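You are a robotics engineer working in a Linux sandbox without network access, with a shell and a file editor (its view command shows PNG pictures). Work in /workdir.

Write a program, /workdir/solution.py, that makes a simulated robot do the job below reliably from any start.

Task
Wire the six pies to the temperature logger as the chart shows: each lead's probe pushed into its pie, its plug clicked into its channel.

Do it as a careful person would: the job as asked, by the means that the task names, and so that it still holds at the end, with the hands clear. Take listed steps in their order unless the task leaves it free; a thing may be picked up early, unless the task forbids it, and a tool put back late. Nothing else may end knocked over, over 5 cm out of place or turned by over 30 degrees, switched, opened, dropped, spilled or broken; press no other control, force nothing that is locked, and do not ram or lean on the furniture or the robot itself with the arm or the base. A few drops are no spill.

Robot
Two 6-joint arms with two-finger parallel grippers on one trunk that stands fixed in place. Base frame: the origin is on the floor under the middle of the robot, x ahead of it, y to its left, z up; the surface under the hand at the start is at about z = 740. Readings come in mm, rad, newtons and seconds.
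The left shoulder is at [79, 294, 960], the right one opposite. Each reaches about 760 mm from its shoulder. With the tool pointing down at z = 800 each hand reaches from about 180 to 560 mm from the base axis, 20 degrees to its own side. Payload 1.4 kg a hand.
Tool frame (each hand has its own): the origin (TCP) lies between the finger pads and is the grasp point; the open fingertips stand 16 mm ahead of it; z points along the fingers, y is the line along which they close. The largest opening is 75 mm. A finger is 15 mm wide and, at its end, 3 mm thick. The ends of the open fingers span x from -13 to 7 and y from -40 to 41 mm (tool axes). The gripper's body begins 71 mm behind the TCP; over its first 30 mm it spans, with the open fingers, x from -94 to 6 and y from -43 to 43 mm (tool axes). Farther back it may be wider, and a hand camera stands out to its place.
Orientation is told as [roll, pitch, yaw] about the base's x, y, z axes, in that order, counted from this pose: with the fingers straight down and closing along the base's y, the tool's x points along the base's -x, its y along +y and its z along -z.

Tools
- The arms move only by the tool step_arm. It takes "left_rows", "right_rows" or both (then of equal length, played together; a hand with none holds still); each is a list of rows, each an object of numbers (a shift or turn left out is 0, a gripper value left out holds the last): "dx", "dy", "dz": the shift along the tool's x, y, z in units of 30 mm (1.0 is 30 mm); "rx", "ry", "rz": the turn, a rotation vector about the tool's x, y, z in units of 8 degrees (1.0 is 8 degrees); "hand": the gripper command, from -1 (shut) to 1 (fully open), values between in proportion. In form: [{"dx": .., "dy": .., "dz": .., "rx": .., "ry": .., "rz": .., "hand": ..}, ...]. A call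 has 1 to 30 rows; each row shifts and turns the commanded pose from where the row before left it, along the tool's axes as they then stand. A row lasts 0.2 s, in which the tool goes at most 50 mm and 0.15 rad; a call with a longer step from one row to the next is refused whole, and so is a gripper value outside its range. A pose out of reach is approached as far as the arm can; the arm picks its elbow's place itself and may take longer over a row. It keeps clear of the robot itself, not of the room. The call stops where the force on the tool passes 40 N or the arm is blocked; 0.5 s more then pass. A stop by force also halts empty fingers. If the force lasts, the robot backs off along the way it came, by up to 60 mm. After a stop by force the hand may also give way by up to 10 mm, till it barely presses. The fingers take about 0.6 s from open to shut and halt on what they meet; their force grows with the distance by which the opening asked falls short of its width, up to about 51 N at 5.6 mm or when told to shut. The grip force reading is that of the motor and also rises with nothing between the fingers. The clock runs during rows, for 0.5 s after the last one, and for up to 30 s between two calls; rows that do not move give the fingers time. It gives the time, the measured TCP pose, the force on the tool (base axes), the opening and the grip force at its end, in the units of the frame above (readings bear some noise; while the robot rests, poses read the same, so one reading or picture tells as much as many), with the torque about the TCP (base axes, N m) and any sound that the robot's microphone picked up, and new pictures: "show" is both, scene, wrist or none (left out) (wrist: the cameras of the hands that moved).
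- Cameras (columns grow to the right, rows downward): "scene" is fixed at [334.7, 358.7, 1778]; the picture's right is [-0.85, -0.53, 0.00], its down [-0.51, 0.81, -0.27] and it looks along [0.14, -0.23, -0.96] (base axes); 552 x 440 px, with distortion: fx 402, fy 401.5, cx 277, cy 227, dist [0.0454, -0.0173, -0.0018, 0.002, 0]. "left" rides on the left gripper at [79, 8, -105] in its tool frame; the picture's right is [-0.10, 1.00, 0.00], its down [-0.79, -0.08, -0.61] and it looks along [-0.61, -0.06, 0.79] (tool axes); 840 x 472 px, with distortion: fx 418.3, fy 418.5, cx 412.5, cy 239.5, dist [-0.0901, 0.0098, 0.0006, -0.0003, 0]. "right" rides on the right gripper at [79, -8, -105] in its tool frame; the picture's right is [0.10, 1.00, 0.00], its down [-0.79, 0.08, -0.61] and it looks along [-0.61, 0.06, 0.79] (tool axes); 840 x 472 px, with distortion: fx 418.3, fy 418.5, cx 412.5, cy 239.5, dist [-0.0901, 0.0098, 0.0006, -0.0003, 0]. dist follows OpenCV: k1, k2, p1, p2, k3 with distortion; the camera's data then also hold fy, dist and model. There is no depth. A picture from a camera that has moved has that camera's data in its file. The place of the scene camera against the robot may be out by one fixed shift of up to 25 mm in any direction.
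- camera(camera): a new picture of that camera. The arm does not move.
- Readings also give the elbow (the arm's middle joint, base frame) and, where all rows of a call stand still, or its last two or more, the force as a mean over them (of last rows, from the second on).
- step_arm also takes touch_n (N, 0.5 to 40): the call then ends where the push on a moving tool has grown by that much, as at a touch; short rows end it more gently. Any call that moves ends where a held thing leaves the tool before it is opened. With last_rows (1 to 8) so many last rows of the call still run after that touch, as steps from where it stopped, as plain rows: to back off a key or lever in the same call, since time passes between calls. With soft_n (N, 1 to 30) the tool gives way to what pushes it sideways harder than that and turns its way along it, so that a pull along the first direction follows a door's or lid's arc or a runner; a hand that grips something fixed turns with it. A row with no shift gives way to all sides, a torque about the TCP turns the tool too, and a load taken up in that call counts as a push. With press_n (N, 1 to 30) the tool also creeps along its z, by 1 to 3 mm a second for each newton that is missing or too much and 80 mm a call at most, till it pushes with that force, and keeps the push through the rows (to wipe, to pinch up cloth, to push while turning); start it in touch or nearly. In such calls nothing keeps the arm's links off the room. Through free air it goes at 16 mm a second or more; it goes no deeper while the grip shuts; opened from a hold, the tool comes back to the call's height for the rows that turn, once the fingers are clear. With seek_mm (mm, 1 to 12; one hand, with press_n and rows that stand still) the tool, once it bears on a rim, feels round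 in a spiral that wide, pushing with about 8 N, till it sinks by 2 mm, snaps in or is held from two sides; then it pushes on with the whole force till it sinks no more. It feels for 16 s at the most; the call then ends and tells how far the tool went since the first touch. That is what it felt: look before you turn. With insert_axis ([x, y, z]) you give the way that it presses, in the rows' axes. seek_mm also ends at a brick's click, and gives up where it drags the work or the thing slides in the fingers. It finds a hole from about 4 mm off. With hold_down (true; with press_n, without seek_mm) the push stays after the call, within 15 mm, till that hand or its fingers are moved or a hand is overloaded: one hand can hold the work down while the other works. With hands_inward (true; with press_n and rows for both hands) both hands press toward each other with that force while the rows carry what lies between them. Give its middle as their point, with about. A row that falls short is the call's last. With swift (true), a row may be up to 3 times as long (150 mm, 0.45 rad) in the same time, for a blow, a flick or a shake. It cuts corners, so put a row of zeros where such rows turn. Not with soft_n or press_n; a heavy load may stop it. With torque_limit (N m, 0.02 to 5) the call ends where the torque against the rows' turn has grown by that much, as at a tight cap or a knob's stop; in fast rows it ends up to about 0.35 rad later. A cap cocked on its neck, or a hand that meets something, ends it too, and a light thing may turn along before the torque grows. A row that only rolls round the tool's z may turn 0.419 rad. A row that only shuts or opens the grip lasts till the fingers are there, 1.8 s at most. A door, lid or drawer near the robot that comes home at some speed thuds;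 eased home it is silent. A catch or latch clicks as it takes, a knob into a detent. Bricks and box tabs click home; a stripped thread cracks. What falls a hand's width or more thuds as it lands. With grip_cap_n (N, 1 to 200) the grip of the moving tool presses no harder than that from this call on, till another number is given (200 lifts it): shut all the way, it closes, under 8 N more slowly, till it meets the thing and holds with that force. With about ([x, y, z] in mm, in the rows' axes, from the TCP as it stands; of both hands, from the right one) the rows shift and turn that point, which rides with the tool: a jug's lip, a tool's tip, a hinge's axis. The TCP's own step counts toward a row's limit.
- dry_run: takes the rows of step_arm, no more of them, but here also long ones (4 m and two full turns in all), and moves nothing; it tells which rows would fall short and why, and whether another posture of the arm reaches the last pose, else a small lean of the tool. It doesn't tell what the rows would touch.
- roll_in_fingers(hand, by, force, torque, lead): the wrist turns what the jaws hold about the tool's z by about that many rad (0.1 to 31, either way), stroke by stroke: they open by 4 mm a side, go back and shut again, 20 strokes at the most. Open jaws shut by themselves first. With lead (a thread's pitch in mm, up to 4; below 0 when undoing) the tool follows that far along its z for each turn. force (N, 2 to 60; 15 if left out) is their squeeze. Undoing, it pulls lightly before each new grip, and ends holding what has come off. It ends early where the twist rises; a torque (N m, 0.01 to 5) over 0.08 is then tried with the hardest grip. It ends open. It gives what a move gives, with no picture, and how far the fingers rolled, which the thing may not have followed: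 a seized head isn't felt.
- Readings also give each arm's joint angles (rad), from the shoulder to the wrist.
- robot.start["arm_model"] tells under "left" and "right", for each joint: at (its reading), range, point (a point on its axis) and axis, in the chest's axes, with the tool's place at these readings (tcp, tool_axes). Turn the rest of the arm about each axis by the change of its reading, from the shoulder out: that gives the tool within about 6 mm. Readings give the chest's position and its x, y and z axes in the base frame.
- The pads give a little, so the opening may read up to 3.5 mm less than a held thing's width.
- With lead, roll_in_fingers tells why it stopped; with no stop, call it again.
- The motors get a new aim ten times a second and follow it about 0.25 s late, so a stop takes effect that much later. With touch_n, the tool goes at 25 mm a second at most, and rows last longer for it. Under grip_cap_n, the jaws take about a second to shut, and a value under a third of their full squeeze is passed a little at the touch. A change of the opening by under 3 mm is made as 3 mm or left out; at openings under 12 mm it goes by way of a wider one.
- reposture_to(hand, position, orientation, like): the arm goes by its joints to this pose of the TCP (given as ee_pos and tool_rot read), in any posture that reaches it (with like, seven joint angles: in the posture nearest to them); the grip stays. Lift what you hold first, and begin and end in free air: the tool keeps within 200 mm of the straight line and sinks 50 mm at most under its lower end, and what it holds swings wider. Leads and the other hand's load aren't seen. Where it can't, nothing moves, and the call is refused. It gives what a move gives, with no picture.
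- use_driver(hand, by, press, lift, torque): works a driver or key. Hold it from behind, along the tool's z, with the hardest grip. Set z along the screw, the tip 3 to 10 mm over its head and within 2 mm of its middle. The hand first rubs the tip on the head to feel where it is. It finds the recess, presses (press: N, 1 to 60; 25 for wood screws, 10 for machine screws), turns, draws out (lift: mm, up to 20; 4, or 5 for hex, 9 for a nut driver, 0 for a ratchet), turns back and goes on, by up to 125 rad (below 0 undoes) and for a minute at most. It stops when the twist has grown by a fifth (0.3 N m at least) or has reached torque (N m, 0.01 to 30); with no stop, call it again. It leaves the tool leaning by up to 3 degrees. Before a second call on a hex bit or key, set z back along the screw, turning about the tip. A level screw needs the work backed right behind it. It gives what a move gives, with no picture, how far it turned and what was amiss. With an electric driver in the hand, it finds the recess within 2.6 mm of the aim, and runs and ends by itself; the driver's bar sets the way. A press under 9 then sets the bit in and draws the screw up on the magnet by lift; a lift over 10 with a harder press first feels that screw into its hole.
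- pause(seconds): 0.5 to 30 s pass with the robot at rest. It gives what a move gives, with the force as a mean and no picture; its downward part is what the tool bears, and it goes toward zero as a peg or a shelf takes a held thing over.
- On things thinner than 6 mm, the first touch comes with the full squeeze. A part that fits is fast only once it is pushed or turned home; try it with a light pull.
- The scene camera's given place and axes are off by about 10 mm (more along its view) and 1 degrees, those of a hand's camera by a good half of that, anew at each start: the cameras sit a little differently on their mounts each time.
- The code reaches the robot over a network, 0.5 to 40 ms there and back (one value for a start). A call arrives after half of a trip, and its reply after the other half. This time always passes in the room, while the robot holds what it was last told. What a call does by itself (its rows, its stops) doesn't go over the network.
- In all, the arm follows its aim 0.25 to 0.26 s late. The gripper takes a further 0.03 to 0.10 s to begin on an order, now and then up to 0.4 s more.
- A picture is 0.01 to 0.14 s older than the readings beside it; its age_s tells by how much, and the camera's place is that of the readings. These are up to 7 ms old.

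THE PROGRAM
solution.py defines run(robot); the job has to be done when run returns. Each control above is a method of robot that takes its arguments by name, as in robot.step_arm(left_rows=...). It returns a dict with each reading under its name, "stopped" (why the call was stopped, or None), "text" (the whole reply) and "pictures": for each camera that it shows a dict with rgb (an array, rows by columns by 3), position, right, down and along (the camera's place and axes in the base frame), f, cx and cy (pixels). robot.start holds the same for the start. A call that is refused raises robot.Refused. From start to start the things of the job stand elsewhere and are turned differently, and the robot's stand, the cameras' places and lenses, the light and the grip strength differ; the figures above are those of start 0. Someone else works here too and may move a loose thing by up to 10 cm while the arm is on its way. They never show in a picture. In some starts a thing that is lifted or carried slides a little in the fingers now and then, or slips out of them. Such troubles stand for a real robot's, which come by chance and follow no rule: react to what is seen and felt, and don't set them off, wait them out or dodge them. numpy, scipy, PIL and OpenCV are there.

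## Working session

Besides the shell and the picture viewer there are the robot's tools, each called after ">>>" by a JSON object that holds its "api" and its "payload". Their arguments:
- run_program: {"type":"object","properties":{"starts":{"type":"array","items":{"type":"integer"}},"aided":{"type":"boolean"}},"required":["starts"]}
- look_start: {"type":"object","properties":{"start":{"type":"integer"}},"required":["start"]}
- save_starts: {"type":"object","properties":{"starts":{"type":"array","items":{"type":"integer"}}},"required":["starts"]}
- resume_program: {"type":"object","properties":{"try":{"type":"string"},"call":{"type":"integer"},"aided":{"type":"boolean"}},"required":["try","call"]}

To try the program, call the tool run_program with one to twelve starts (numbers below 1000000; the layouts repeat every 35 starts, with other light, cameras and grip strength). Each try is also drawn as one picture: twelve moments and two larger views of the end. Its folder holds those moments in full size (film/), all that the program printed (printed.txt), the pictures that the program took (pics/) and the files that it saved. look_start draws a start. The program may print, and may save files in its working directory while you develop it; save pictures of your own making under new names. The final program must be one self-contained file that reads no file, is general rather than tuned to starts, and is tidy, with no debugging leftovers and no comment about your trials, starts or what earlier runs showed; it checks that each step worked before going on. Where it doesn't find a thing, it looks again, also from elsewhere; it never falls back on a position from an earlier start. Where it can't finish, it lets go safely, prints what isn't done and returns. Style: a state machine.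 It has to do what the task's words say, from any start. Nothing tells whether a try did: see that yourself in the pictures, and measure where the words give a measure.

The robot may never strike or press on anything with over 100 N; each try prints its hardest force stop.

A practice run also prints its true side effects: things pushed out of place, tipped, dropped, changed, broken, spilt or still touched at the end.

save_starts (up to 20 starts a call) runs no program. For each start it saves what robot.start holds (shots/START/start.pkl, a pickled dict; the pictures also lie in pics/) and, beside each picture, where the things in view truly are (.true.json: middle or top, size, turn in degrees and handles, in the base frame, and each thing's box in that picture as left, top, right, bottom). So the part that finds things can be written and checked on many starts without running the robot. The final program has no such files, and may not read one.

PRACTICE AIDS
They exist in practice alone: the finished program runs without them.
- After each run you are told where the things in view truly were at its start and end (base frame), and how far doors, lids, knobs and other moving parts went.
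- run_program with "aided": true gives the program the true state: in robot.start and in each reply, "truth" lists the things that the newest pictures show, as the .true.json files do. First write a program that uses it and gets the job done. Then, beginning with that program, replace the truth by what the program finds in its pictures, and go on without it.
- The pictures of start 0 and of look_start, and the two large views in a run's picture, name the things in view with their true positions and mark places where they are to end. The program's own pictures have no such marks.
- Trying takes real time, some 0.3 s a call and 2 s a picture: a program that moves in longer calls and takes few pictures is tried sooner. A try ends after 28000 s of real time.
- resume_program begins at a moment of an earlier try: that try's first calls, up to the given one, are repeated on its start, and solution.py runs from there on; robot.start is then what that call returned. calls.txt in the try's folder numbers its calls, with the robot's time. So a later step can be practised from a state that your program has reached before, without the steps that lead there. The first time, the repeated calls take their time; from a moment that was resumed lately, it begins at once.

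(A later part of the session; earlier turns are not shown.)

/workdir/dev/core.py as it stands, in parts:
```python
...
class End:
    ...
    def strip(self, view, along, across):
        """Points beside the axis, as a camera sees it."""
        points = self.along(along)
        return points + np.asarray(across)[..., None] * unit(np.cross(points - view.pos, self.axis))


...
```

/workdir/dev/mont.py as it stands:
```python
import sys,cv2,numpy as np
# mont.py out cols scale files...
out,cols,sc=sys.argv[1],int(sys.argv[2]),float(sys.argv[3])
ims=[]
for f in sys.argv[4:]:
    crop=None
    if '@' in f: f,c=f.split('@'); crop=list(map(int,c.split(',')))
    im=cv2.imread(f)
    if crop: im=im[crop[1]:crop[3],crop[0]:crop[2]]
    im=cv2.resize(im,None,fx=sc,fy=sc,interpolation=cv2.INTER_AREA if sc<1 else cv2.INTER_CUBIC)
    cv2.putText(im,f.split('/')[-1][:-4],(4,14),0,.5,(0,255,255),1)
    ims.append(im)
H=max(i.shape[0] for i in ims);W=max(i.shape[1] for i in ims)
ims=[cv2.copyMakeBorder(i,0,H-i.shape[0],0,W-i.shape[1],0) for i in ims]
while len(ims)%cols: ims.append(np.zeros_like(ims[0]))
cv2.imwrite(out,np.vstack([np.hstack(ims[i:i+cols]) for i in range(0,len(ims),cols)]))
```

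>>> {"api": "run_program", "payload": {"starts": [0,1,2,3,5,8], "aided": true}}

```text
start 0: the program ran to its end; ended at 725 s after 609 calls; force stops 1, the hardest at 98 N; side effects: none; picture: runs/017_start0/film.png
truly, at the start (base frame, mm): red lead middle [533.0, 528.0, 743.0]; red probe middle [405.0, 489.0, 746.0], turned -65.0 degrees; red plug middle [426.0, 457.0, 746.0], turned -65.0 degrees; blue lead middle [609.0, 323.0, 743.0]; blue probe middle [493.0, 390.0, 746.0], turned -112.0 degrees; blue plug middle [485.0, 353.0, 746.0], turned -112.0 degrees; green lead middle [584.0, 233.0, 743.0]; green probe middle [461.0, 288.0, 746.0], turned -106.0 degrees; green plug middle [457.0, 250.0, 746.0], turned -106.0 degrees; black lead middle [498.0, -160.0, 743.0]; black probe middle [372.0, -112.0, 746.0], turned -103.0 degrees; black plug middle [370.0, -151.0, 746.0], turned -103.0 degrees; white lead middle [580.0, -225.0, 743.0]; white probe middle [445.0, -223.0, 746.0], turned -83.0 degrees; white plug middle [456.0, -260.0, 746.0], turned -83.0 degrees; purple lead middle [537.0, -385.0, 743.0]
truly, at the end (base frame, mm): red lead middle [555.0, 158.0, 802.0]; red probe middle [422.0, 244.0, 747.0], turned -94.0 degrees; red plug middle [617.0, 61.0, 801.0], turned -63.0 degrees; blue lead middle [588.0, 142.0, 798.0]; blue probe middle [530.0, 320.0, 746.0], turned -147.0 degrees; blue plug middle [572.0, 13.0, 803.0], turned -93.0 degrees; green lead middle [511.0, 176.0, 786.0]; green probe middle [454.0, 321.0, 746.0], turned 35.0 degrees; green plug middle [547.0, 104.0, 801.0], turned -65.0 degrees; black lead middle [552.0, 29.0, 792.0]; black probe middle [408.0, -73.0, 746.0], turned 118.0 degrees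; black plug middle [509.0, 126.0, 788.0], turned -83.0 degrees; white lead middle [523.0, -95.0, 748.0]; white probe middle [425.0, -199.0, 746.0], turned 121.0 degrees; white plug middle [388.0, -72.0, 748.0], turned 98.0 degrees; purple lead middle [598.0, -35.0, 783.0]
enter: the hole is not seen
enter: the tip does not find its hole
enter: the tip does not find its hole
enter: a pose is out of the right arm's reach
enter: the tip does not find its hole
enter: the hole is not seen
enter: the hole is not seen
enter: the hole is not seen
seek: the red plug is not found
pick: the white plug has moved
seek: the black plug is not found
seek: the blue plug is not found
not done: the green plug
not done: the purple plug
not done: the red plug
not done: the white plug
not done: the black plug
not done: the blue plug
not done: the blue probe
not done: the purple probe
not done: the black probe
not done: the green probe
not done: the red probe
not done: the white probe

start 1: the program ran to its end; ended at 639 s after 592 calls; force stops 1, the hardest at 40 N; side effects: none; picture: runs/017_start1/film.png
truly, at the start (base frame, mm): red lead middle [410.0, 470.0, 743.0]; red probe middle [275.0, 465.0, 746.0], turned -80.0 degrees; red plug middle [288.0, 429.0, 746.0], turned -80.0 degrees; blue lead middle [503.0, 339.0, 744.0]; blue probe middle [375.0, 387.0, 746.0], turned -102.0 degrees; blue plug middle [378.0, 345.0, 746.0], turned -106.0 degrees; green lead middle [436.0, 317.0, 743.0]; green probe middle [303.0, 304.0, 746.0], turned -76.0 degrees; green plug middle [317.0, 269.0, 746.0], turned -76.0 degrees; black lead middle [473.0, -164.0, 743.0]; black probe middle [342.0, -135.0, 746.0], turned -94.0 degrees; black plug middle [345.0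, -173.0, 746.0], turned -94.0 degrees; white lead middle [365.0, -208.0, 743.0]; white probe middle [238.0, -164.0, 746.0], turned -101.0 degrees; white plug middle [237.0, -203.0, 746.0], turned -101.0 degrees; purple lead middle [431.0, -257.0, 744.0]
truly, at the end (base frame, mm): red lead middle [421.0, 148.0, 798.0]; red probe middle [243.0, 235.0, 746.0], turned 77.0 degrees; red plug middle [472.0, 88.0, 807.0], turned -103.0 degrees; blue lead middle [532.0, 154.0, 764.0]; blue probe middle [417.0, 321.0, 746.0], turned -138.0 degrees; blue plug middle [472.0, 16.0, 804.0], turned -93.0 degrees; green lead middle [434.0, 200.0, 768.0]; green probe middle [317.0, 305.0, 746.0], turned 43.0 degrees; green plug middle [452.0, 247.0, 747.0], turned 82.0 degrees; black lead middle [471.0, -157.0, 743.0]; black probe middle [342.0, -134.0, 746.0], turned -95.0 degrees; black plug middle [345.0, -146.0, 746.0], turned -95.0 degrees; white lead middle [430.0, -13.0, 790.0]; white probe middle [253.0, -121.0, 746.0], turned 123.0 degrees; white plug middle [472.0, 52.0, 807.0], turned -65.0 degrees; purple lead middle [501.0, -99.0, 783.0]
enter: the tip does not find its hole
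seek: the black plug is not found
enter: the tip does not find its hole
enter: the tip does not find its hole
seek: the black plug is not found
seek: the blue plug is not found
not done: the green plug
not done: the black plug
not done: the blue plug
not done: the blue probe
not done: the purple probe
not done: the black probe
not done: the green probe
not done: the red probe
not done: the white probe

start 2: the program ran to its end; ended at 697 s after 632 calls; force stops 1, the hardest at 41 N; side effects: none; picture: runs/017_start2/film.png
truly, at the start (base frame, mm): red lead middle [527.0, 357.0, 744.0]; red probe middle [400.0, 395.0, 746.0], turned -97.0 degrees; red plug middle [398.0, 360.0, 746.0], turned -98.0 degrees; blue lead middle [461.0, 359.0, 743.0]; blue probe middle [343.0, 296.0, 746.0], turned -54.0 degrees; blue plug middle [370.0, 269.0, 746.0], turned -54.0 degrees; green lead middle [406.0, 145.0, 743.0]; green probe middle [290.0, 212.0, 746.0], turned -112.0 degrees; green plug middle [281.0, 175.0, 746.0], turned -112.0 degrees; black lead middle [411.0, -266.0, 743.0]; black probe middle [282.0, -230.0, 746.0], turned -97.0 degrees; black plug middle [283.0, -269.0, 746.0], turned -97.0 degrees; white lead middle [420.0, -354.0, 743.0]; white probe middle [289.0, -326.0, 746.0], turned -94.0 degrees; white plug middle [292.0, -364.0, 746.0], turned -94.0 degrees; purple lead middle [522.0, -450.0, 743.0]
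truly, at the end (base frame, mm): red lead middle [374.0, 183.0, 756.0]; red probe middle [378.0, 329.0, 747.0], turned 27.0 degrees; red plug middle [264.0, 138.0, 746.0], turned 157.0 degrees; blue lead middle [460.0, 341.0, 743.0]; blue probe middle [350.0, 269.0, 746.0], turned -54.0 degrees; blue plug middle [380.0, 238.0, 746.0], turned -42.0 degrees; green lead middle [359.0, 88.0, 754.0]; green probe middle [309.0, 215.0, 746.0], turned 24.0 degrees; green plug middle [312.0, 162.0, 747.0], turned 90.0 degrees; black lead middle [432.0, -89.0, 808.0]; black probe middle [290.0, -206.0, 747.0], turned 121.0 degrees; black plug middle [409.0, 17.0, 801.0], turned -56.0 degrees; white lead middle [378.0, -139.0, 782.0]; white probe middle [229.0, -264.0, 746.0], turned 143.0 degrees; white plug middle [395.0, -9.0, 801.0], turned -85.0 degrees; purple lead middle [474.0, -223.0, 782.0]
enter: the tip does not find its hole
push: the red plug does not snap in
enter: the tip does not find its hole
enter: the tip does not find its hole
pick: the fingers did not close on the blue plug alone
push: the green plug does not snap in
seek: the red plug is not found
seek: the white plug is not found
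seek: the black plug is not found
pick: the fingers did not close on the blue plug alone
not done: the green plug
not done: the red plug
not done: the white plug
not done: the black plug
not done: the blue plug
not done: the blue probe
not done: the purple probe
not done: the black probe
not done: the green probe
not done: the red probe
not done: the white probe

start 3: the program ran to its end; ended at 535 s after 470 calls; force stops 0; side effects: none; picture: runs/017_start3/film.png
truly, at the start (base frame, mm): red lead middle [463.0, 359.0, 743.0]; red probe middle [332.0, 412.0, 746.0], turned -104.0 degrees; red plug middle [342.0, 370.0, 746.0], turned -108.0 degrees; blue lead middle [519.0, 331.0, 744.0]; blue probe middle [382.0, 302.0, 746.0], turned -75.0 degrees; blue plug middle [423.0, 250.0, 746.0], turned -63.0 degrees; green lead middle [434.0, 129.0, 743.0]; green probe middle [308.0, 166.0, 746.0], turned -104.0 degrees; green plug middle [305.0, 128.0, 746.0], turned -104.0 degrees; black lead middle [551.0, -160.0, 743.0]; black probe middle [426.0, -209.0, 746.0], turned -60.0 degrees; black plug middle [451.0, -239.0, 746.0], turned -60.0 degrees; white lead middle [404.0, -294.0, 743.0]; white probe middle [270.0, -289.0, 746.0], turned -84.0 degrees; white plug middle [280.0, -326.0, 746.0], turned -84.0 degrees; purple lead middle [438.0, -464.0, 743.0]
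truly, at the end (base frame, mm): red lead middle [469.0, 83.0, 796.0]; red probe middle [390.0, 275.0, 746.0], turned 28.0 degrees; red plug middle [468.0, -14.0, 807.0], turned -112.0 degrees; blue lead middle [485.0, 12.0, 815.0]; blue probe middle [412.0, 209.0, 747.0], turned 35.0 degrees; blue plug middle [478.0, -103.0, 805.0], turned 4.0 degrees; green lead middle [465.0, 72.0, 799.0]; green probe middle [324.0, 180.0, 746.0], turned 60.0 degrees; green plug middle [471.0, 58.0, 807.0], turned -105.0 degrees; black lead middle [509.0, -128.0, 786.0]; black probe middle [424.0, -203.0, 746.0], turned -64.0 degrees; black plug middle [503.0, 10.0, 811.0], turned -120.0 degrees; white lead middle [404.0, -294.0, 743.0]; white probe middle [270.0, -289.0, 746.0], turned -84.0 degrees; white plug middle [280.0, -325.0, 746.0], turned -81.0 degrees; purple lead middle [462.0, -207.0, 771.0]
enter: the tip does not find its hole
pick: the white plug has moved
enter: the hole is not seen
enter: the hole is not seen
seek: the purple plug is not found
pick: the white plug has moved
seek: the black plug is not found
seek: the blue plug is not found
not done: the purple plug
not done: the white plug
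not done: the black plug
not done: the blue plug
not done: the blue probe
not done: the purple probe
not done: the black probe
not done: the green probe
not done: the red probe
not done: the white probe

start 5: the program ran to its end; ended at 630 s after 560 calls; force stops 0; side effects: none; picture: runs/017_start5/film.png
truly, at the start (base frame, mm): red lead middle [557.0, 320.0, 743.0]; red probe middle [450.0, 402.0, 746.0], turned -119.0 degrees; red plug middle [437.0, 365.0, 746.0], turned -119.0 degrees; blue lead middle [498.0, 238.0, 743.0]; blue probe middle [380.0, 301.0, 746.0], turned -110.0 degrees; blue plug middle [373.0, 264.0, 746.0], turned -110.0 degrees; green lead middle [440.0, 161.0, 743.0]; green probe middle [309.0, 191.0, 746.0], turned -94.0 degrees; green plug middle [312.0, 152.0, 746.0], turned -94.0 degrees; black lead middle [576.0, -204.0, 743.0]; black probe middle [442.0, -206.0, 746.0], turned -81.0 degrees; black plug middle [454.0, -243.0, 746.0], turned -81.0 degrees; white lead middle [571.0, -337.0, 743.0]; white probe middle [443.0, -298.0, 746.0], turned -98.0 degrees; white plug middle [443.0, -336.0, 746.0], turned -98.0 degrees; purple lead middle [514.0, -440.0, 743.0]
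truly, at the end (base frame, mm): red lead middle [550.0, 89.0, 804.0]; red probe middle [473.0, 276.0, 746.0], turned 27.0 degrees; red plug middle [520.0, -19.0, 807.0], turned -107.0 degrees; blue lead middle [538.0, -1.0, 790.0]; blue probe middle [452.0, 182.0, 746.0], turned 23.0 degrees; blue plug middle [560.0, -116.0, 801.0], turned -101.0 degrees; green lead middle [500.0, 120.0, 782.0]; green plug middle [521.0, 53.0, 807.0], turned 70.0 degrees; black lead middle [501.0, -84.0, 815.0]; black probe middle [325.0, -143.0, 746.0], turned 93.0 degrees; black plug middle [520.0, 17.0, 807.0], turned -68.0 degrees; white lead middle [530.0, -127.0, 804.0]; white probe middle [403.0, -228.0, 746.0], turned -74.0 degrees; white plug middle [520.0, -55.0, 807.0], turned -80.0 degrees; purple lead middle [357.0, -121.0, 787.0]; purple probe middle [253.0, -199.0, 747.0], turned -167.0 degrees
swing: the held green plug is not seen from the side
enter: the hole is not seen
pick: the fingers did not close on the black plug alone
enter: the tip does not find its hole
seek: the purple plug is not found
seek: the blue plug is not found
not done: the purple plug
not done: the blue plug
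not done: the blue probe
not done: the purple probe
not done: the black probe
not done: the green probe
not done: the red probe
not done: the white probe

start 8: the program ran to its end; ended at 662 s after 585 calls; force stops 0; side effects: none; picture: runs/017_start8/film.png
truly, at the start (base frame, mm): red lead middle [516.0, 541.0, 743.0]; red probe middle [382.0, 555.0, 746.0], turned -88.0 degrees; red plug middle [390.0, 517.0, 746.0], turned -88.0 degrees; blue lead middle [413.0, 394.0, 744.0]; blue probe middle [282.0, 396.0, 746.0], turned 85.0 degrees; blue plug middle [296.0, 354.0, 746.0], turned 108.0 degrees; green lead middle [418.0, 320.0, 743.0]; green probe middle [288.0, 296.0, 746.0], turned -74.0 degrees; green plug middle [300.0, 270.0, 746.0], turned -75.0 degrees; black lead middle [528.0, -141.0, 743.0]; black probe middle [399.0, -105.0, 746.0], turned -97.0 degrees; black plug middle [400.0, -144.0, 746.0], turned -97.0 degrees; white lead middle [490.0, -244.0, 743.0]; white probe middle [361.0, -207.0, 746.0], turned -97.0 degrees; white plug middle [362.0, -246.0, 746.0], turned -98.0 degrees; purple lead middle [471.0, -331.0, 743.0]
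truly, at the end (base frame, mm): red lead middle [501.0, 155.0, 775.0]; red probe middle [338.0, 234.0, 746.0], turned -114.0 degrees; red plug middle [477.0, 72.0, 807.0], turned -103.0 degrees; blue lead middle [478.0, 107.0, 792.0]; blue probe middle [358.0, 256.0, 746.0], turned -151.0 degrees; blue plug middle [455.0, 1.0, 801.0], turned 49.0 degrees; green lead middle [437.0, 166.0, 786.0]; green probe middle [298.0, 314.0, 746.0], turned 38.0 degrees; green plug middle [483.0, 143.0, 807.0], turned 117.0 degrees; black lead middle [549.0, -14.0, 759.0]; black probe middle [385.0, -86.0, 746.0], turned 95.0 degrees; black plug middle [512.0, 101.0, 801.0], turned -65.0 degrees; white lead middle [439.0, -19.0, 798.0]; white probe middle [332.0, -188.0, 746.0], turned 167.0 degrees; white plug middle [467.0, 30.0, 820.0], turned -41.0 degrees; purple lead middle [434.0, -96.0, 774.0]
enter: the hole is not seen
enter: the tip does not find its hole
enter: the tip does not find its hole
enter: the tip does not find its hole
seek: the white plug is not found
seek: the black plug is not found
seek: the blue plug is not found
not done: the white plug
not done: the black plug
not done: the blue plug
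not done: the blue probe
not done: the purple probe
not done: the black probe
not done: the green probe
not done: the red probe
not done: the white probe
```

```bash
cd /workdir; grep -n "RESYNC" runs/017_start*/log.txt | cut -c1-220; grep -h "at table\|gripped\|watch" runs/017_start[01]/log.txt | cut -c1-120 | head -60
```

```text
runs/017_start0/log.txt:21:[81 77] RESYNC left None [12.5 -1.4 -7.7]
runs/017_start0/log.txt:48:[110 125] RESYNC left None [-6.   1.8 17.2]
runs/017_start0/log.txt:123:[176 207] RESYNC right stopped in row 2 (right hand): the force on the tool passed its limit at 98 N (the readings are from after the stop); the commanded pose is now the measured one [31.4 14
runs/017_start0/log.txt:169:[218 271] RESYNC left None [15.7 -3.2  2.1]
runs/017_start0/log.txt:173:[224 282] RESYNC left None [-14.5   2.7  -1.3]
runs/017_start0/log.txt:494:[519 632] RESYNC left None [10.7 33.   1.7]
runs/017_start0/log.txt:554:[602 719] RESYNC left None [ 9.9 33.2  0.8]
runs/017_start1/log.txt:228:[253 279] RESYNC left stopped in row 2 (left hand): the force on the tool passed its limit at 40 N (the readings are from after the stop); the commanded pose is now the measured one [ 80.7 -46
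runs/017_start1/log.txt:464:[452 490] RESYNC left None [ -7.9   3.5 -15.5]
runs/017_start1/log.txt:599:[581 628] RESYNC left None [15.9 51.4  0.5]
runs/017_start2/log.txt:237:[258 286] RESYNC right stopped in row 5 (left hand): the held thing left the tool; the commanded pose is now the measured one [-3.6  2.4 -2. ]
runs/017_start2/log.txt:260:[277 308] RESYNC left stopped in row 3 (left hand): the force on the tool passed its limit at 41 N (the readings are from after the stop); the commanded pose is now the measured one [ 79.6 -67
runs/017_start2/log.txt:267:[282 314] RESYNC left None [-12.3   8.8   1.4]
runs/017_start2/log.txt:268:[283 315] RESYNC left None [  1.9  -1.6 -16.7]
runs/017_start2/log.txt:531:[495 542] RESYNC right stopped in row 6 (left hand): the held thing left the tool; the commanded pose is now the measured one [-3.7  2.7 -4. ]
runs/017_start2/log.txt:592:[576 641] RESYNC right None [ 36.2 -12.6 -17.7]
runs/017_start2/log.txt:606:[598 664] RESYNC right None [ 19.6 -80.    0.3]
runs/017_start3/log.txt:303:[316 345] RESYNC right None [14.4  3.1  3.6]
runs/017_start3/log.txt:330:[343 394] RESYNC right None [-18.2  -6.9 -12.9]
runs/017_start3/log.txt:383:[403 467] RESYNC right None [ 24.1 -91.   -1.8]
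runs/017_start3/log.txt:411:[441 504] RESYNC right None [ 19.5 -91.9   0.7]
runs/017_start5/log.txt:36:[96 99] RESYNC right stopped in row 6 (left hand): the held thing left the tool; the commanded pose is now the measured one [-2.   0.5  2.6]
runs/017_start5/log.txt:442:[465 522] RESYNC right None [ 30.3 -87.8  -3.1]
runs/017_start8/log.txt:532:[544 614] RESYNC right None [  49.9 -186.9   -1.2]
runs/017_start8/log.txt:551:[576 653] RESYNC left None [28.5 -3.5 -5.8]
[74 70] at table [1.9 0.5 0.5] table 741.7
[79 74] at table [ 0.1 -2.3  0.8] table 741.3
[80 75] gripped 10.6 [0.6 2.2 0.8]
[93 98] watch [-7.5  0.1  2.7] swing 56.6 q0.46 seen0.35
[103 115] watch [-10.1   0.2   3.4] swing 28.9 q0.74 seen1.00
[122 136] at table [-1.4 -0.1  0. ] table 739.2
[123 136] gripped 10.6 [-1.3  0.3  0. ]
[135 158] watch [ 2.9 -0.   7. ] swing 53.0 q0.86 seen1.00
[145 175] watch [-2.  -0.1 11.9] swing 31.2 q0.83 seen1.00
[192 222] at table [0.3 1.7 0. ] table 741.3
[193 223] gripped 10.9 [ 1.  -1.3  0. ]
[208 252] watch [-3.6  0.2 -0.9] swing 69.0 q0.76 seen1.00
[220 274] watch [-3.4  0.1 -1.2] swing 59.9 q0.54 seen0.66
[231 294] watch [-6.1  0.2  0.6] swing 26.3 q0.82 seen0.91
[286 345] at table [-3.6 -0.6  0. ] table 736.8
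[291 350] at table [ 1.9 -1.2  0. ] table 736.3
[297 356] at table [ 2.1 -0.6  0. ] table 735.9
[299 358] gripped 10.6 [2.  0.7 0. ]
[312 381] watch [1.8 0.1 6.6] swing 32.2 q0.69 seen1.00
[330 400] at table [ 0.3 -0.4  0.1] table 737.7
[331 400] gripped 10.6 [0.3 0.3 0.1]
[344 421] watch [ 2.3 -0.1  2.7] swing 47.5 q0.97 seen1.00
[402 474] at table [2.7 0.5 0. ] table 744.4
[407 479] at table [-1.  -1.7  0. ] table 744.8
[408 480] gripped 10.6 [-0.4  1.9  0. ]
[422 504] watch [-5.6  0.3  1.8] swing 43.6 q0.72 seen1.00
[448 534] at table [-0.8  0.5  0. ] table 744.8
[449 535] gripped 10.6 [-0.6 -0.8  0. ]
[465 564] watch [-4.8  0.2  0.5] swing 39.2 q0.87 seen1.00
[483 583] at table [-1.  -1.1  0.1] table 742.5
[484 584] gripped 10.2 [-1.4  0.2  0.1]
[497 606] watch [-1.3  0.   4. ] swing 38.5 q0.88 seen1.00
[541 651] at table [ 2.2 -2.2  2.4] table 743.8
[548 658] at table [-4.8  4.5  5.4] table 735.5
[77 76] at table [ 1.3 -0.8  0.1] table 741.6
[78 77] gripped 10.4 [1.  1.1 0.1]
[90 98] watch [ 1.8 -0.   4.7] swing 51.0 q0.97 seen1.00
[102 118] watch [ 0.2 -0.   3.8] swing 35.1 q0.97 seen1.00
[165 172] at table [-0.8 -0.6  0.1] table 738.4
[166 173] gripped 10.4 [-0.9  0.2  0.1]
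[178 193] watch [-2.   0.2  6.6] swing 40.9 q0.86 seen1.00
[213 228] at table [1.1 0.4 0. ] table 742.4
[214 229] gripped 10.4 [ 1.1 -0.2  0. ]
[228 254] watch [ 1.1 -0.   4.3] swing 27.7 q0.95 seen1.00
[275 302] at table [-6.1  0.7 -0. ] table 738.7
[280 307] at table [0.9 0.3 0. ] table 738.8
[281 308] gripped 10.4 [ 0.9 -0.3  0. ]
[296 332] watch [2.  0.1 6.9] swing 31.0 q0.71 seen1.00
[382 416] at table [ 2.1 -0.7  0. ] table 742.0
[387 421] at table [ 0.5 -1.3  0. ] table 742.2
[388 422] gripped 10.8 [0.9 1.1 0. ]
[402 447] watch [-2.  -0.1  7.7] swing 25.8 q0.94 seen1.00
[465 501] at table [1.3 2.6 0.1] table 743.8
[470 506] at table [ 0.1 -1.4  0. ] table 744.9
[471 507] gripped 10.4 [-0.1  1.4  0. ]
[486 533] watch [-0.5 -0.   6.2] swing 19.9 q0.95 seen1.00
```

```bash
cd /workdir && awk '/STATE green_plug_enter/,/STATE choose/' runs/017_start1/log.txt | cut -c1-150 | head -75
```

```text
[103 122] STATE green_plug_enter
[105 124] in hand [ 0.2 -0.2 12.8] [58.8 -0.6 80.9] q0.74 seen0.77 w10.4
[105 124] holes [(6, [0.4, 0.1]), (7, [0.3, 0.1]), (8, [0.3, 0.1])]
[106 125] nudge left asked [ -2.6   1.4 -11.7] left [-0.5  0.6 -1. ] F [0.2 0.2 0.2]
[107 125] in hand [ 0.1 -0.2 13. ] [58.  -0.5 81.5] q0.74 seen0.77 w10.4
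[107 125] holes [(6, [1.6, 0.1]), (7, [1.6, -0.1]), (8, [1.5, -0.2])]
[108 126] nudge left asked [  0.1   1.  -10.2] left [-0.9 -0.4 -1.3] F [-0.2 -0.4  1.1]
[109 126] follow [0.6 0.3] match 0.97
[109 126] aim [0.7 0.1 5.1]
[110 128] nudge left asked [-0.6  0.  -8.1] left [-0.6 -0.3 -2. ] F [-1.   0.1  3.5]
[111 128] follow [0.3 0.6] match 0.94
[111 128] touch [ 0.8  0.2 -0.8] [-1.   0.1  3.5]
[111 128] resting [-0.3  0.5  0. ]
[112 129] nudge left asked [ 0.3 -0.4 14. ] left [ 0.7 -0.8  1.9] F [-0.7 -0.7 -0.8]
[113 131] nudge left asked [ 0.7 -0.8 -8.1] left [ 0.5 -0.5  0.9] F [-0.1 -0.1 -0.2]
[114 131] follow [ 0.9 -0.2] match 0.95
[114 131] aim [-0.8  1.3  2.6]
[115 132] nudge left asked [ 0.6 -1.1 -5.7] left [-0.9  0.8 -2.8] F [-1.3 -0.8  6.8]
[116 132] follow [ 0.1 -1.6] match 0.94
[116 132] touch [ 1.7  0.7 -0. ] [-1.3 -0.8  6.8]
[116 132] resting [1.7 0.7 0. ]
[117 133] nudge left asked [-1.5 -0.7 14. ] left [ 1.  -0.3  2.1] F [-0.4  1.  -0.9]
[118 134] nudge left asked [ 1.  -0.3 -7.9] left [-0.5 -0.1  0.8] F [-3.9  2.4 -0.3]
[119 134] follow [-1.2  0.2] match 0.97
[119 134] aim [ 0.7 -1.3  4.1]
[120 136] nudge left asked [-0.6  1.3 -7.1] left [-1.2  0.6 -3.7] F [-4.  -0.3  3.8]
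[121 136] follow [0.  0.2] match 0.92
[121 136] touch [ 1.  -1.   0.2] [-4.  -0.3  3.8]
[121 136] resting [ 1.3 -1.1  0. ]
[122 137] nudge left asked [-1.1  1.  14. ] left [ 1.2 -0.4  2. ] F [-0.3 -1.  -0.8]
[123 138] nudge left asked [ 1.2 -0.4 -8. ] left [ 0.3  0.8 -0.3] F [-0.4  0.2  0.1]
[124 138] follow [ 0.2 -0.9] match 0.92
[124 138] aim [-0.2  0.1  4.1]
[125 139] nudge left asked [ 0.2 -0.1 -7.1] left [-0.   0.7 -1.9] F [-0.7  1.4  3.2]
[126 140] nudge left asked [-0.   0.7 -4.9] left [-0.5 -0.7 -5.2] F [ 0.1 -1.4  3.3]
[127 140] follow [ 0.9 -0.7] match 0.89
[127 140] touch [ 0.2  0.4 -1. ] [ 0.1 -1.4  3.3]
[127 140] resting [-1.2  0.9  0. ]
[128 142] nudge left asked [ 1.3 -0.9 14. ] left [ 1.9 -0.3  2.4] F [ 0.5  0.3 -1.4]
[129 143] nudge left asked [ 1.9 -0.3 -7.6] left [-0.2 -0.7  0.2] F [-2.6  0.3  0.2]
[130 143] follow [ 0.3 -0.6] match 0.89
[130 143] aim [0.5 0.8 4.1]
[131 144] nudge left asked [-0.4 -0.7 -7.1] left [ 0.4  0.4 -4.1] F [ 2.7 -1.5  2.5]
[132 144] follow [ 0.6 -2.2] match 0.87
[132 144] touch [-0.2  1.   0.7] [ 2.7 -1.5  2.5]
[132 144] resting [0.8 0.7 0. ]
[133 146] nudge left asked [-0.8 -0.7 14. ] left [0.9 0.8 1.9] F [ 0.  -0.2 -0.1]
[134 147] nudge left asked [ 0.9  0.8 -8.1] left [-0.1 -0.6 -0.3] F [-0.2 -0.3 -0.3]
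[135 147] follow [0.8 0.1] match 0.87
[135 147] aim [-0.5 -1.6  4.5]
[136 148] nudge left asked [ 0.5  1.6 -7.5] left [ 0.4 -0.5 -2. ] F [-2.4  0.1  4.3]
[137 148] follow [ 1.3 -0.3] match 0.84
[137 148] touch [-0.5  0.8 -1.2] [-2.4  0.1  4.3]
[137 148] resting [-2.1  1.3  0. ]
[138 149] nudge left asked [ 2.2 -1.3 14. ] left [1.5 0.  2.4] F [-0.6 -0.7 -0.8]
[139 150] nudge left asked [ 1.5  0.  -7.6] left [-0.3 -0.4 -0.5] F [0.3 0.7 0.6]
[140 150] follow [ 0.4 -0.4] match 0.82
[140 150] aim [0.8 0.7 4.9]
[141 152] nudge left asked [-0.7 -0.7 -7.9] left [-0.8  0.9 -4.2] F [-2.1  0.   3.6]
[142 152] follow [-0.2 -1.4] match 0.82
[142 152] touch [1.6 0.1 1.3] [-2.1  0.   3.6]
[142 152] resting [ 3.4 -0.5  0. ]
[143 153] nudge left asked [-3.1  0.5 14. ] left [1.5 0.7 2.6] F [-3.9  1.8 -0.2]
[144 154] nudge left asked [ 1.5  0.7 -7.4] left [-0.6 -0.6  0.4] F [-0.6 -0.1  0.5]
[145 154] follow [1.  0.1] match 0.80
[145 154] aim [-0.1 -0.9  3.3]
[146 155] nudge left asked [ 0.2  1.  -6.3] left [-0.4  0.6 -2. ] F [-0.4  0.   3.7]
[147 155] follow [ 0.9 -0.4] match 0.80
[147 155] touch [ 0.5  0.  -1. ] [-0.4  0.   3.7]
[147 155] resting [-0.8  0.5  0. ]
[148 157] nudge left asked [ 0.8 -0.4 14. ] left [ 2.3 -0.4  2.6] F [ 0.1 -0.6 -0.9]
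[148 157] TROUBLE the tip does not find its hole
[148 157] STATE green_plug_recover
[152 161] STATE choose
[487 537] STATE green_plug_enter
```

```bash
cd /workdir && python3 dev/mont.py /tmp/m.png 5 0.85 $(ls runs/017_start1/dbg/01[0-3]*_{aim,touch}.png | sort | head -15)
```

```text
(no output)
```

View /tmp/m.png

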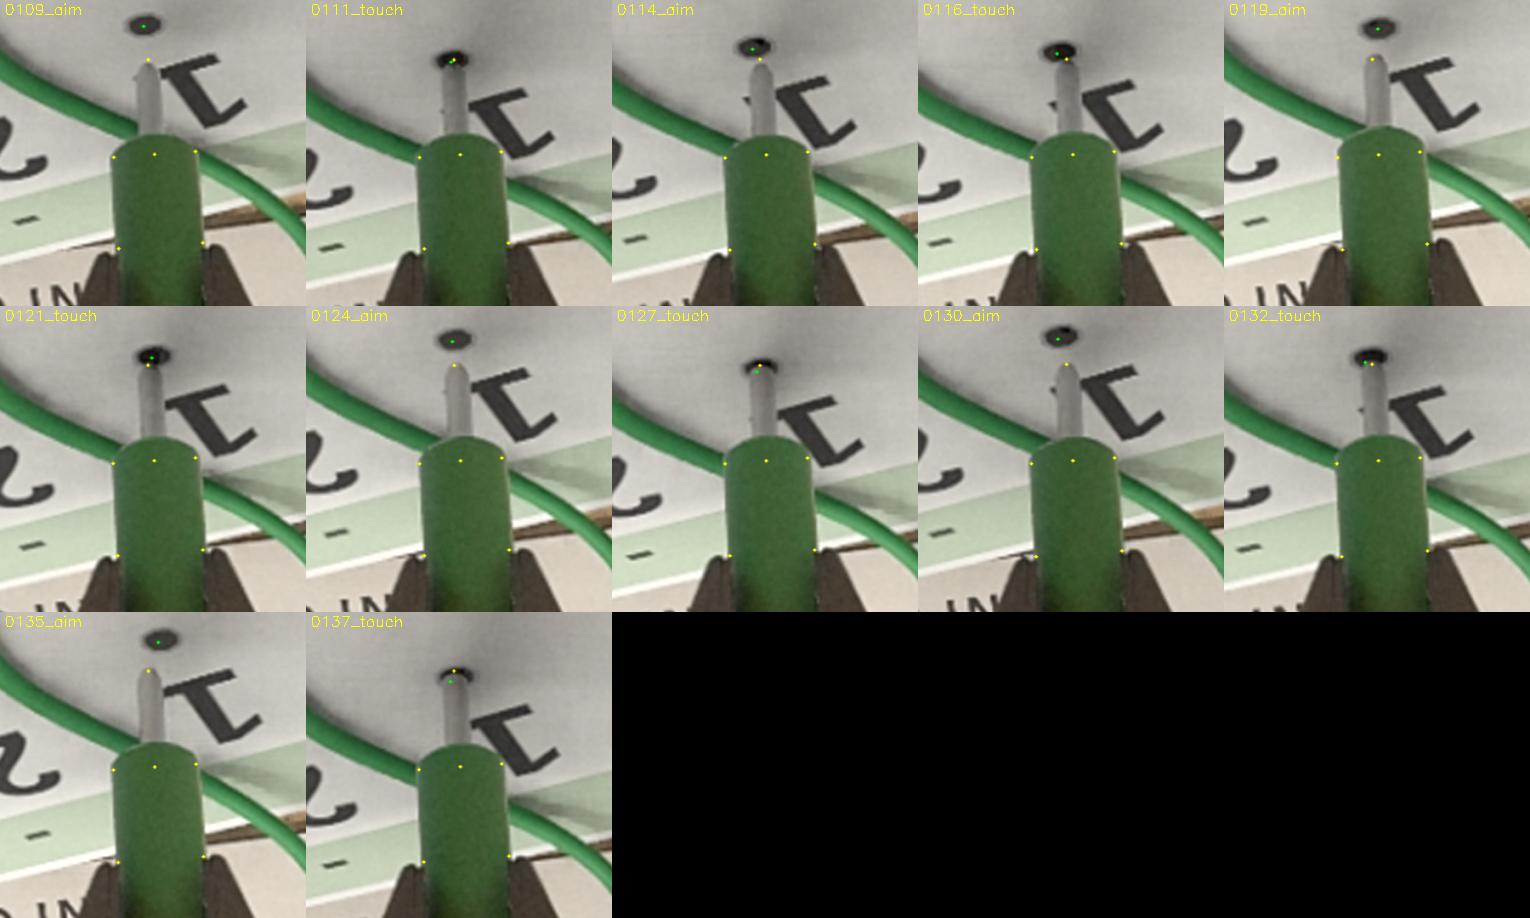

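```bash
cd /workdir && sed -n 68,80p runs/017_start0/log.txt | cut -c1-170; echo ...; sed -n 112,126p runs/017_start0/log.txt | cut -c1-170; echo; sed -n 216,230p runs/017_start1/log.txt | cut -c1-170; sed -n 250,258p runs/017_start1/trace.txt | cut -c1-250;  sed -n 173,178p runs/017_start0/trace.txt | cut -c1-250
```

```text
[130 150] pushed 73 reached 97 aim 50 lever 28 [-2.5 -0.1 -0.4] 11.5 6.6
[131 152] nudge left asked [ 10.   18.6 -21.6] left [-0.3  7.7 -9.4] F [-1.9 -0.5  1.2]
[131 152] pushed 33 reached 65 aim 50 lever 26 [ 1.   0.4 -0.5] 11.5 4.1
[132 153] nudge left asked [  5.9  12.6 -10.5] left [ 2.5  6.8 -6.5] F [-1.2 -1.4  0.9]
[132 153] pushed 17 reached 49 aim 50 lever 26 [1.2 0.3 0.2] 11.5 4.0
[135 158] watch [ 2.9 -0.   7. ] swing 53.0 q0.86 seen1.00
[137 163] nudge left asked [ 20.7 -25.4  -5.9] left [-0.1  0.8 -1.9] F [-2.1  4.   1.1]
[138 164] nudge left asked [-0.1  0.8 -1.9] left [-1.1 -0.2 -1.1] F [-1.   0.6  0.5]
[140 167] nudge left asked [  8.9  12.3 -13.5] left [ 1.1  8.  -8.6] F [-3.7  0.7  4.1]
[140 167] pushed 38 reached 58 aim 33 lever 23 [-0.1 -0.6 -1. ] 11.5 6.4
[141 169] nudge left asked [ 11.   15.7 -10.3] left [ 5.4 11.7 -9.7] F [-1.8 -1.2  1. ]
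[141 169] pushed 13 reached 51 aim 33 lever 22 [1.6 1.  0.3] 11.5 4.4
[142 170] nudge left asked [13.1 16.2 -7.7] left [ 3.9  7.  -3.5] F [-2.7 -1.   0.2]
...
[168 199] nudge right asked [-15.2  -8.5  -7.7] left [-13.7  -7.8  -6.9] F [-3.3 -2.4  6.6]
[169 201] nudge right asked [-13.7  -7.8 -16.9] left [-13.1  -8.5 -16.6] F [ 0.5  0.3 11.6]
[170 201] follow [-7.6 -5.9] match 0.89
[170 201] aim [17.6  9.3 22.3]
[171 203] nudge right asked [-14.9  -7.9  -8. ] left [-14.7  -7.4  -8.1] F [7.4 3.6 8.8]
[172 204] nudge right asked [-14.7  -7.4 -18.1] left [-13.6  -8.6 -17.4] F [ 0.7  0.4 11.4]
[173 204] follow [-8.9 -5.3] match 0.87
[173 204] aim [17.2  9.1 22.1]
[174 206] nudge right asked [-14.5  -7.7  -7.8] left [-14.7  -6.9  -7.7] F [3.2 0.5 8.8]
[174 206] TROUBLE the tip does not find its hole
[174 206] STATE purple_plug_recover
[176 207] RESYNC right stopped in row 2 (right hand): the force on the tool passed its limit at 98 N (the readings are from after the stop); the commanded pose is now the
[178 211] STATE choose
[178 211] STATE red_plug_seek
[180 212] ends red | probe [411.2 507.  745.8] 27 q0.58 s0.93 l0.22 f1.00 True

[244 271] nudge left asked [ 1.5  0.2 -8.3] left [ 0.  -0.5 -0.7] F [0.2 0.7 0.2]
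[245 271] follow [0.6 0.8] match 0.99
[245 271] aim [-0.5 -1.   4.7]
[246 272] nudge left asked [ 0.7  1.  -7.7] left [-0.1  0.7 -1.6] F [-0.3  0.2  2.9]
[247 274] nudge left asked [-0.1  0.7 -4.6] left [ 0.  -0.3 -1.9] F [-0.6 -0.4  2.7]
[248 274] follow [1.1 1.4] match 0.98
[248 274] touch [-0.4 -0.1 -4.2] [-0.6 -0.4  2.7]
[248 274] STATE red_plug_push
[249 275] press 6 [-1.2 -0.5 -2.8] [-0.4 -0.1  4.1] None False
[250 276] press 10 [-1.7 -1.  -6.3] [ 0.   1.1 11. ] None False
[251 277] press 14 [-2.6 -0.1 -8.8] [-0.4 -0.2 14.4] None False
[252 278] press 18 [ -4.1   0.  -11.4] [-0.5 -0.5 19.1] None False
[253 279] RESYNC left stopped in row 2 (left hand): the force on the tool passed its limit at 40 N (the readings are from after the stop); the commanded pose is now the m
[253 279] press 22 [-1.6 -1.2 -9.7] [-0.3  0.7  2.9] stopped in row 2 (left hand): the force on the tool passed its limit at 40 N (the readings are from after the stop); 
[254 280] press 11.0 [ -3.2  -0.2 -13.2] [ 0.9 -0.7 13.1] None False
250 275.8 step_arm {'left_rows': 3} [465.2, 79.3, 841.7] F[0.0, 1.1, 11.0] w10.4 g55.0
251 276.9 step_arm {'left_rows': 3} [464.3, 80.2, 839.2] F[-0.4, -0.2, 14.4] w10.4 g55.0
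252 278.0 step_arm {'left_rows': 3} [462.8, 80.3, 836.6] F[-0.5, -0.5, 19.1] w10.4 g55.0
253 278.9 step_arm {'left_rows': 3} [465.3, 79.1, 838.3] F[-0.3, 0.7, 2.9] w10.4 g54.6 heard: snap stops so far: 1, the hardest at 40 N stopped in row 2 (left hand): the force on the tool passed its limit at 40 N (the readings are from after the stop
254 280.2 step_arm {'left_rows': 4} [463.7, 80.1, 834.8] F[0.9, -0.7, 13.1] w10.4 g55.1 stops so far: 1, the hardest at 40 N
255 281.4 step_arm {'left_rows': 3} [465.0, 80.5, 836.4] F[-1.1, 0.9, 8.6] w10.4 g55.2 stops so far: 1, the hardest at 40 N
256 282.5 step_arm {'left_rows': 3} [465.6, 80.2, 838.2] F[0.9, -0.9, 3.5] w10.4 g54.9 stops so far: 1, the hardest at 40 N
257 283.6 step_arm {'left_rows': 2} [465.3, 80.5, 837.7] F[-1.0, -0.2, 1.3] w22.3 g0.1 stops so far: 1, the hardest at 40 N
258 285.1 step_arm {'left_rows': 5} [420.4, 105.3, 865.7] F[-0.7, -1.1, -1.4] w22.3 g0.2 stops so far: 1, the hardest at 40 N
173 204.4 camera {'camera': 'right'}
174 206.0 step_arm {'right_rows': 5} [581.4, -16.4, 851.2] F[3.2, 0.5, 8.8] w10.6 g51.2
175 206.0 camera {'camera': 'right'}
176 207.1 step_arm {'right_rows': 2} [543.7, -36.5, 811.4] F[0.9, 0.9, -1.0] w29.4 g0.1 stops so far: 1, the hardest at 98 N stopped in row 2 (right hand): the force on the tool passed its limit at 98 N (the readings are from after the stop); the com
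177 208.2 step_arm {'right_rows': 3} [539.8, -37.8, 887.5] F[2.5, 1.1, -0.9] w29.4 g0.1 stops so far: 1, the hardest at 98 N
178 211.1 step_arm {'left_rows': 12, 'right_rows': 12} [271.1, 338.7, 950.8] F[0.2, 0.5, 0.0] w0.0 g39.2 [258.2, -348.0, 954.3] F[3.7, 0.1, 0.6] w29.4 g0.0 stops so far: 1, the hardest at 98 N
```

```bash
cd /workdir && for k in 0 1 2 3 5 8; do echo "== $k"; grep -h "STATE.*_seek\|TROUBLE\|press.*True\|^\[[0-9 ]*\] touch\|watch" runs/017_start$k/log.txt | python3 -c "
import sys,re
o=''
for l in sys.stdin:
    n=l.split()[0][1:]
    if 'STATE' in l: o+='\n'+n+' '+l.split()[-1][:-5]+': '
    elif 'TROUBLE' in l: o+=' !!'+l.split('TROUBLE')[1].strip()[:40]
    elif 'press' in l: o+=' snap@'+l.split()[3]
    elif 'watch' in l: o+=' sw'+l.split('swing')[1].split()[0]
    else: o+=' t'
print(o)"; done
```

```text
== 0

63 green_plug:  sw56.6 sw28.9 !!the hole is not seen
110 purple_plug:  sw53.0 sw31.2 !!the tip does not find its hole
178 red_plug:  sw69.0 sw59.9 sw26.3 t t t t !!the tip does not find its hole
273 white_plug:  sw32.2 !!a pose is out of the right arm's reach
317 black_plug:  sw47.5 t t t t t t !!the tip does not find its hole
391 blue_plug:  sw43.6 !!the hole is not seen
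429 green_plug:  sw39.2 !!the hole is not seen
472 purple_plug:  sw38.5 !!the hole is not seen
504 red_plug:  !!the red plug is not found
526 white_plug:  !!the white plug has moved
557 black_plug:  !!the black plug is not found
583 blue_plug:  !!the blue plug is not found
609 blue_probe: 
== 1

65 green_plug:  sw51.0 sw35.1 t t t t t t t t !!the tip does not find its hole
152 purple_plug:  sw40.9 t snap@18
202 red_plug:  sw27.7 t t t snap@22
260 white_plug:  sw31.0 t t t t t t t snap@14
347 black_plug:  !!the black plug is not found
371 blue_plug:  sw25.8 t t t t t t t t !!the tip does not find its hole
454 green_plug:  sw19.9 t t t t t t t t !!the tip does not find its hole
536 black_plug:  !!the black plug is not found
562 blue_plug:  !!the blue plug is not found
592 blue_probe: 
== 2

68 green_plug:  sw31.0 t t t t t t t t !!the tip does not find its hole
146 purple_plug:  sw47.0 sw34.5 t t t t t t snap@18
231 red_plug:  sw38.2 t !!the red plug does not snap in
284 white_plug:  sw26.4 t t t t t t t t !!the tip does not find its hole
359 black_plug:  sw33.5 t t t t t t t t !!the tip does not find its hole
435 blue_plug:  !!the fingers did not close on the blue pl
462 green_plug:  sw21.6 t !!the green plug does not snap in
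523 red_plug:  !!the red plug is not found
557 white_plug:  !!the white plug is not found
583 black_plug:  !!the black plug is not found
605 blue_plug:  !!the fingers did not close on the blue pl
632 blue_probe: 
== 3

62 green_plug:  sw47.6 sw33.5 t t t t t t snap@14
142 purple_plug:  sw39.5 t t t t t t t t !!the tip does not find its hole
220 red_plug:  sw35.8 t snap@18
272 white_plug:  !!the white plug has moved
284 black_plug:  sw68.1 sw47.0 sw26.0 !!the hole is not seen
350 blue_plug:  sw29.5 !!the hole is not seen
384 purple_plug:  !!the purple plug is not found
412 white_plug:  !!the white plug has moved
428 black_plug:  !!the black plug is not found
448 blue_plug:  !!the blue plug is not found
470 blue_probe: 
== 5

63 green_plug:  sw69.2 !!the held green plug is not seen from the
104 purple_plug:  sw49.4 sw36.1 !!the hole is not seen
150 red_plug:  sw42.3 t snap@18
209 white_plug:  sw19.5 t snap@14
256 black_plug:  !!the fingers did not close on the black p
282 blue_plug:  sw40.0 t t t t t t !!the tip does not find its hole
359 green_plug:  sw36.8 t t t t t t snap@22
440 purple_plug:  !!the purple plug is not found
476 black_plug:  sw30.9 t snap@18
538 blue_plug:  !!the blue plug is not found
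560 blue_probe: 
== 8

63 green_plug:  sw47.4 sw31.6 !!the hole is not seen
105 purple_plug:  sw43.0 t snap@18
157 red_plug:  sw32.4 t t t snap@14
219 white_plug:  sw13.3 t t t t !!the tip does not find its hole
288 black_plug:  sw48.0 sw28.7 t t t !!the tip does not find its hole
363 blue_plug:  sw18.6 t t t t t t !!the tip does not find its hole
441 green_plug:  sw28.6 t t snap@18
503 white_plug:  !!the white plug is not found
531 black_plug:  !!the black plug is not found
553 blue_plug:  !!the blue plug is not found
585 blue_probe: 
```

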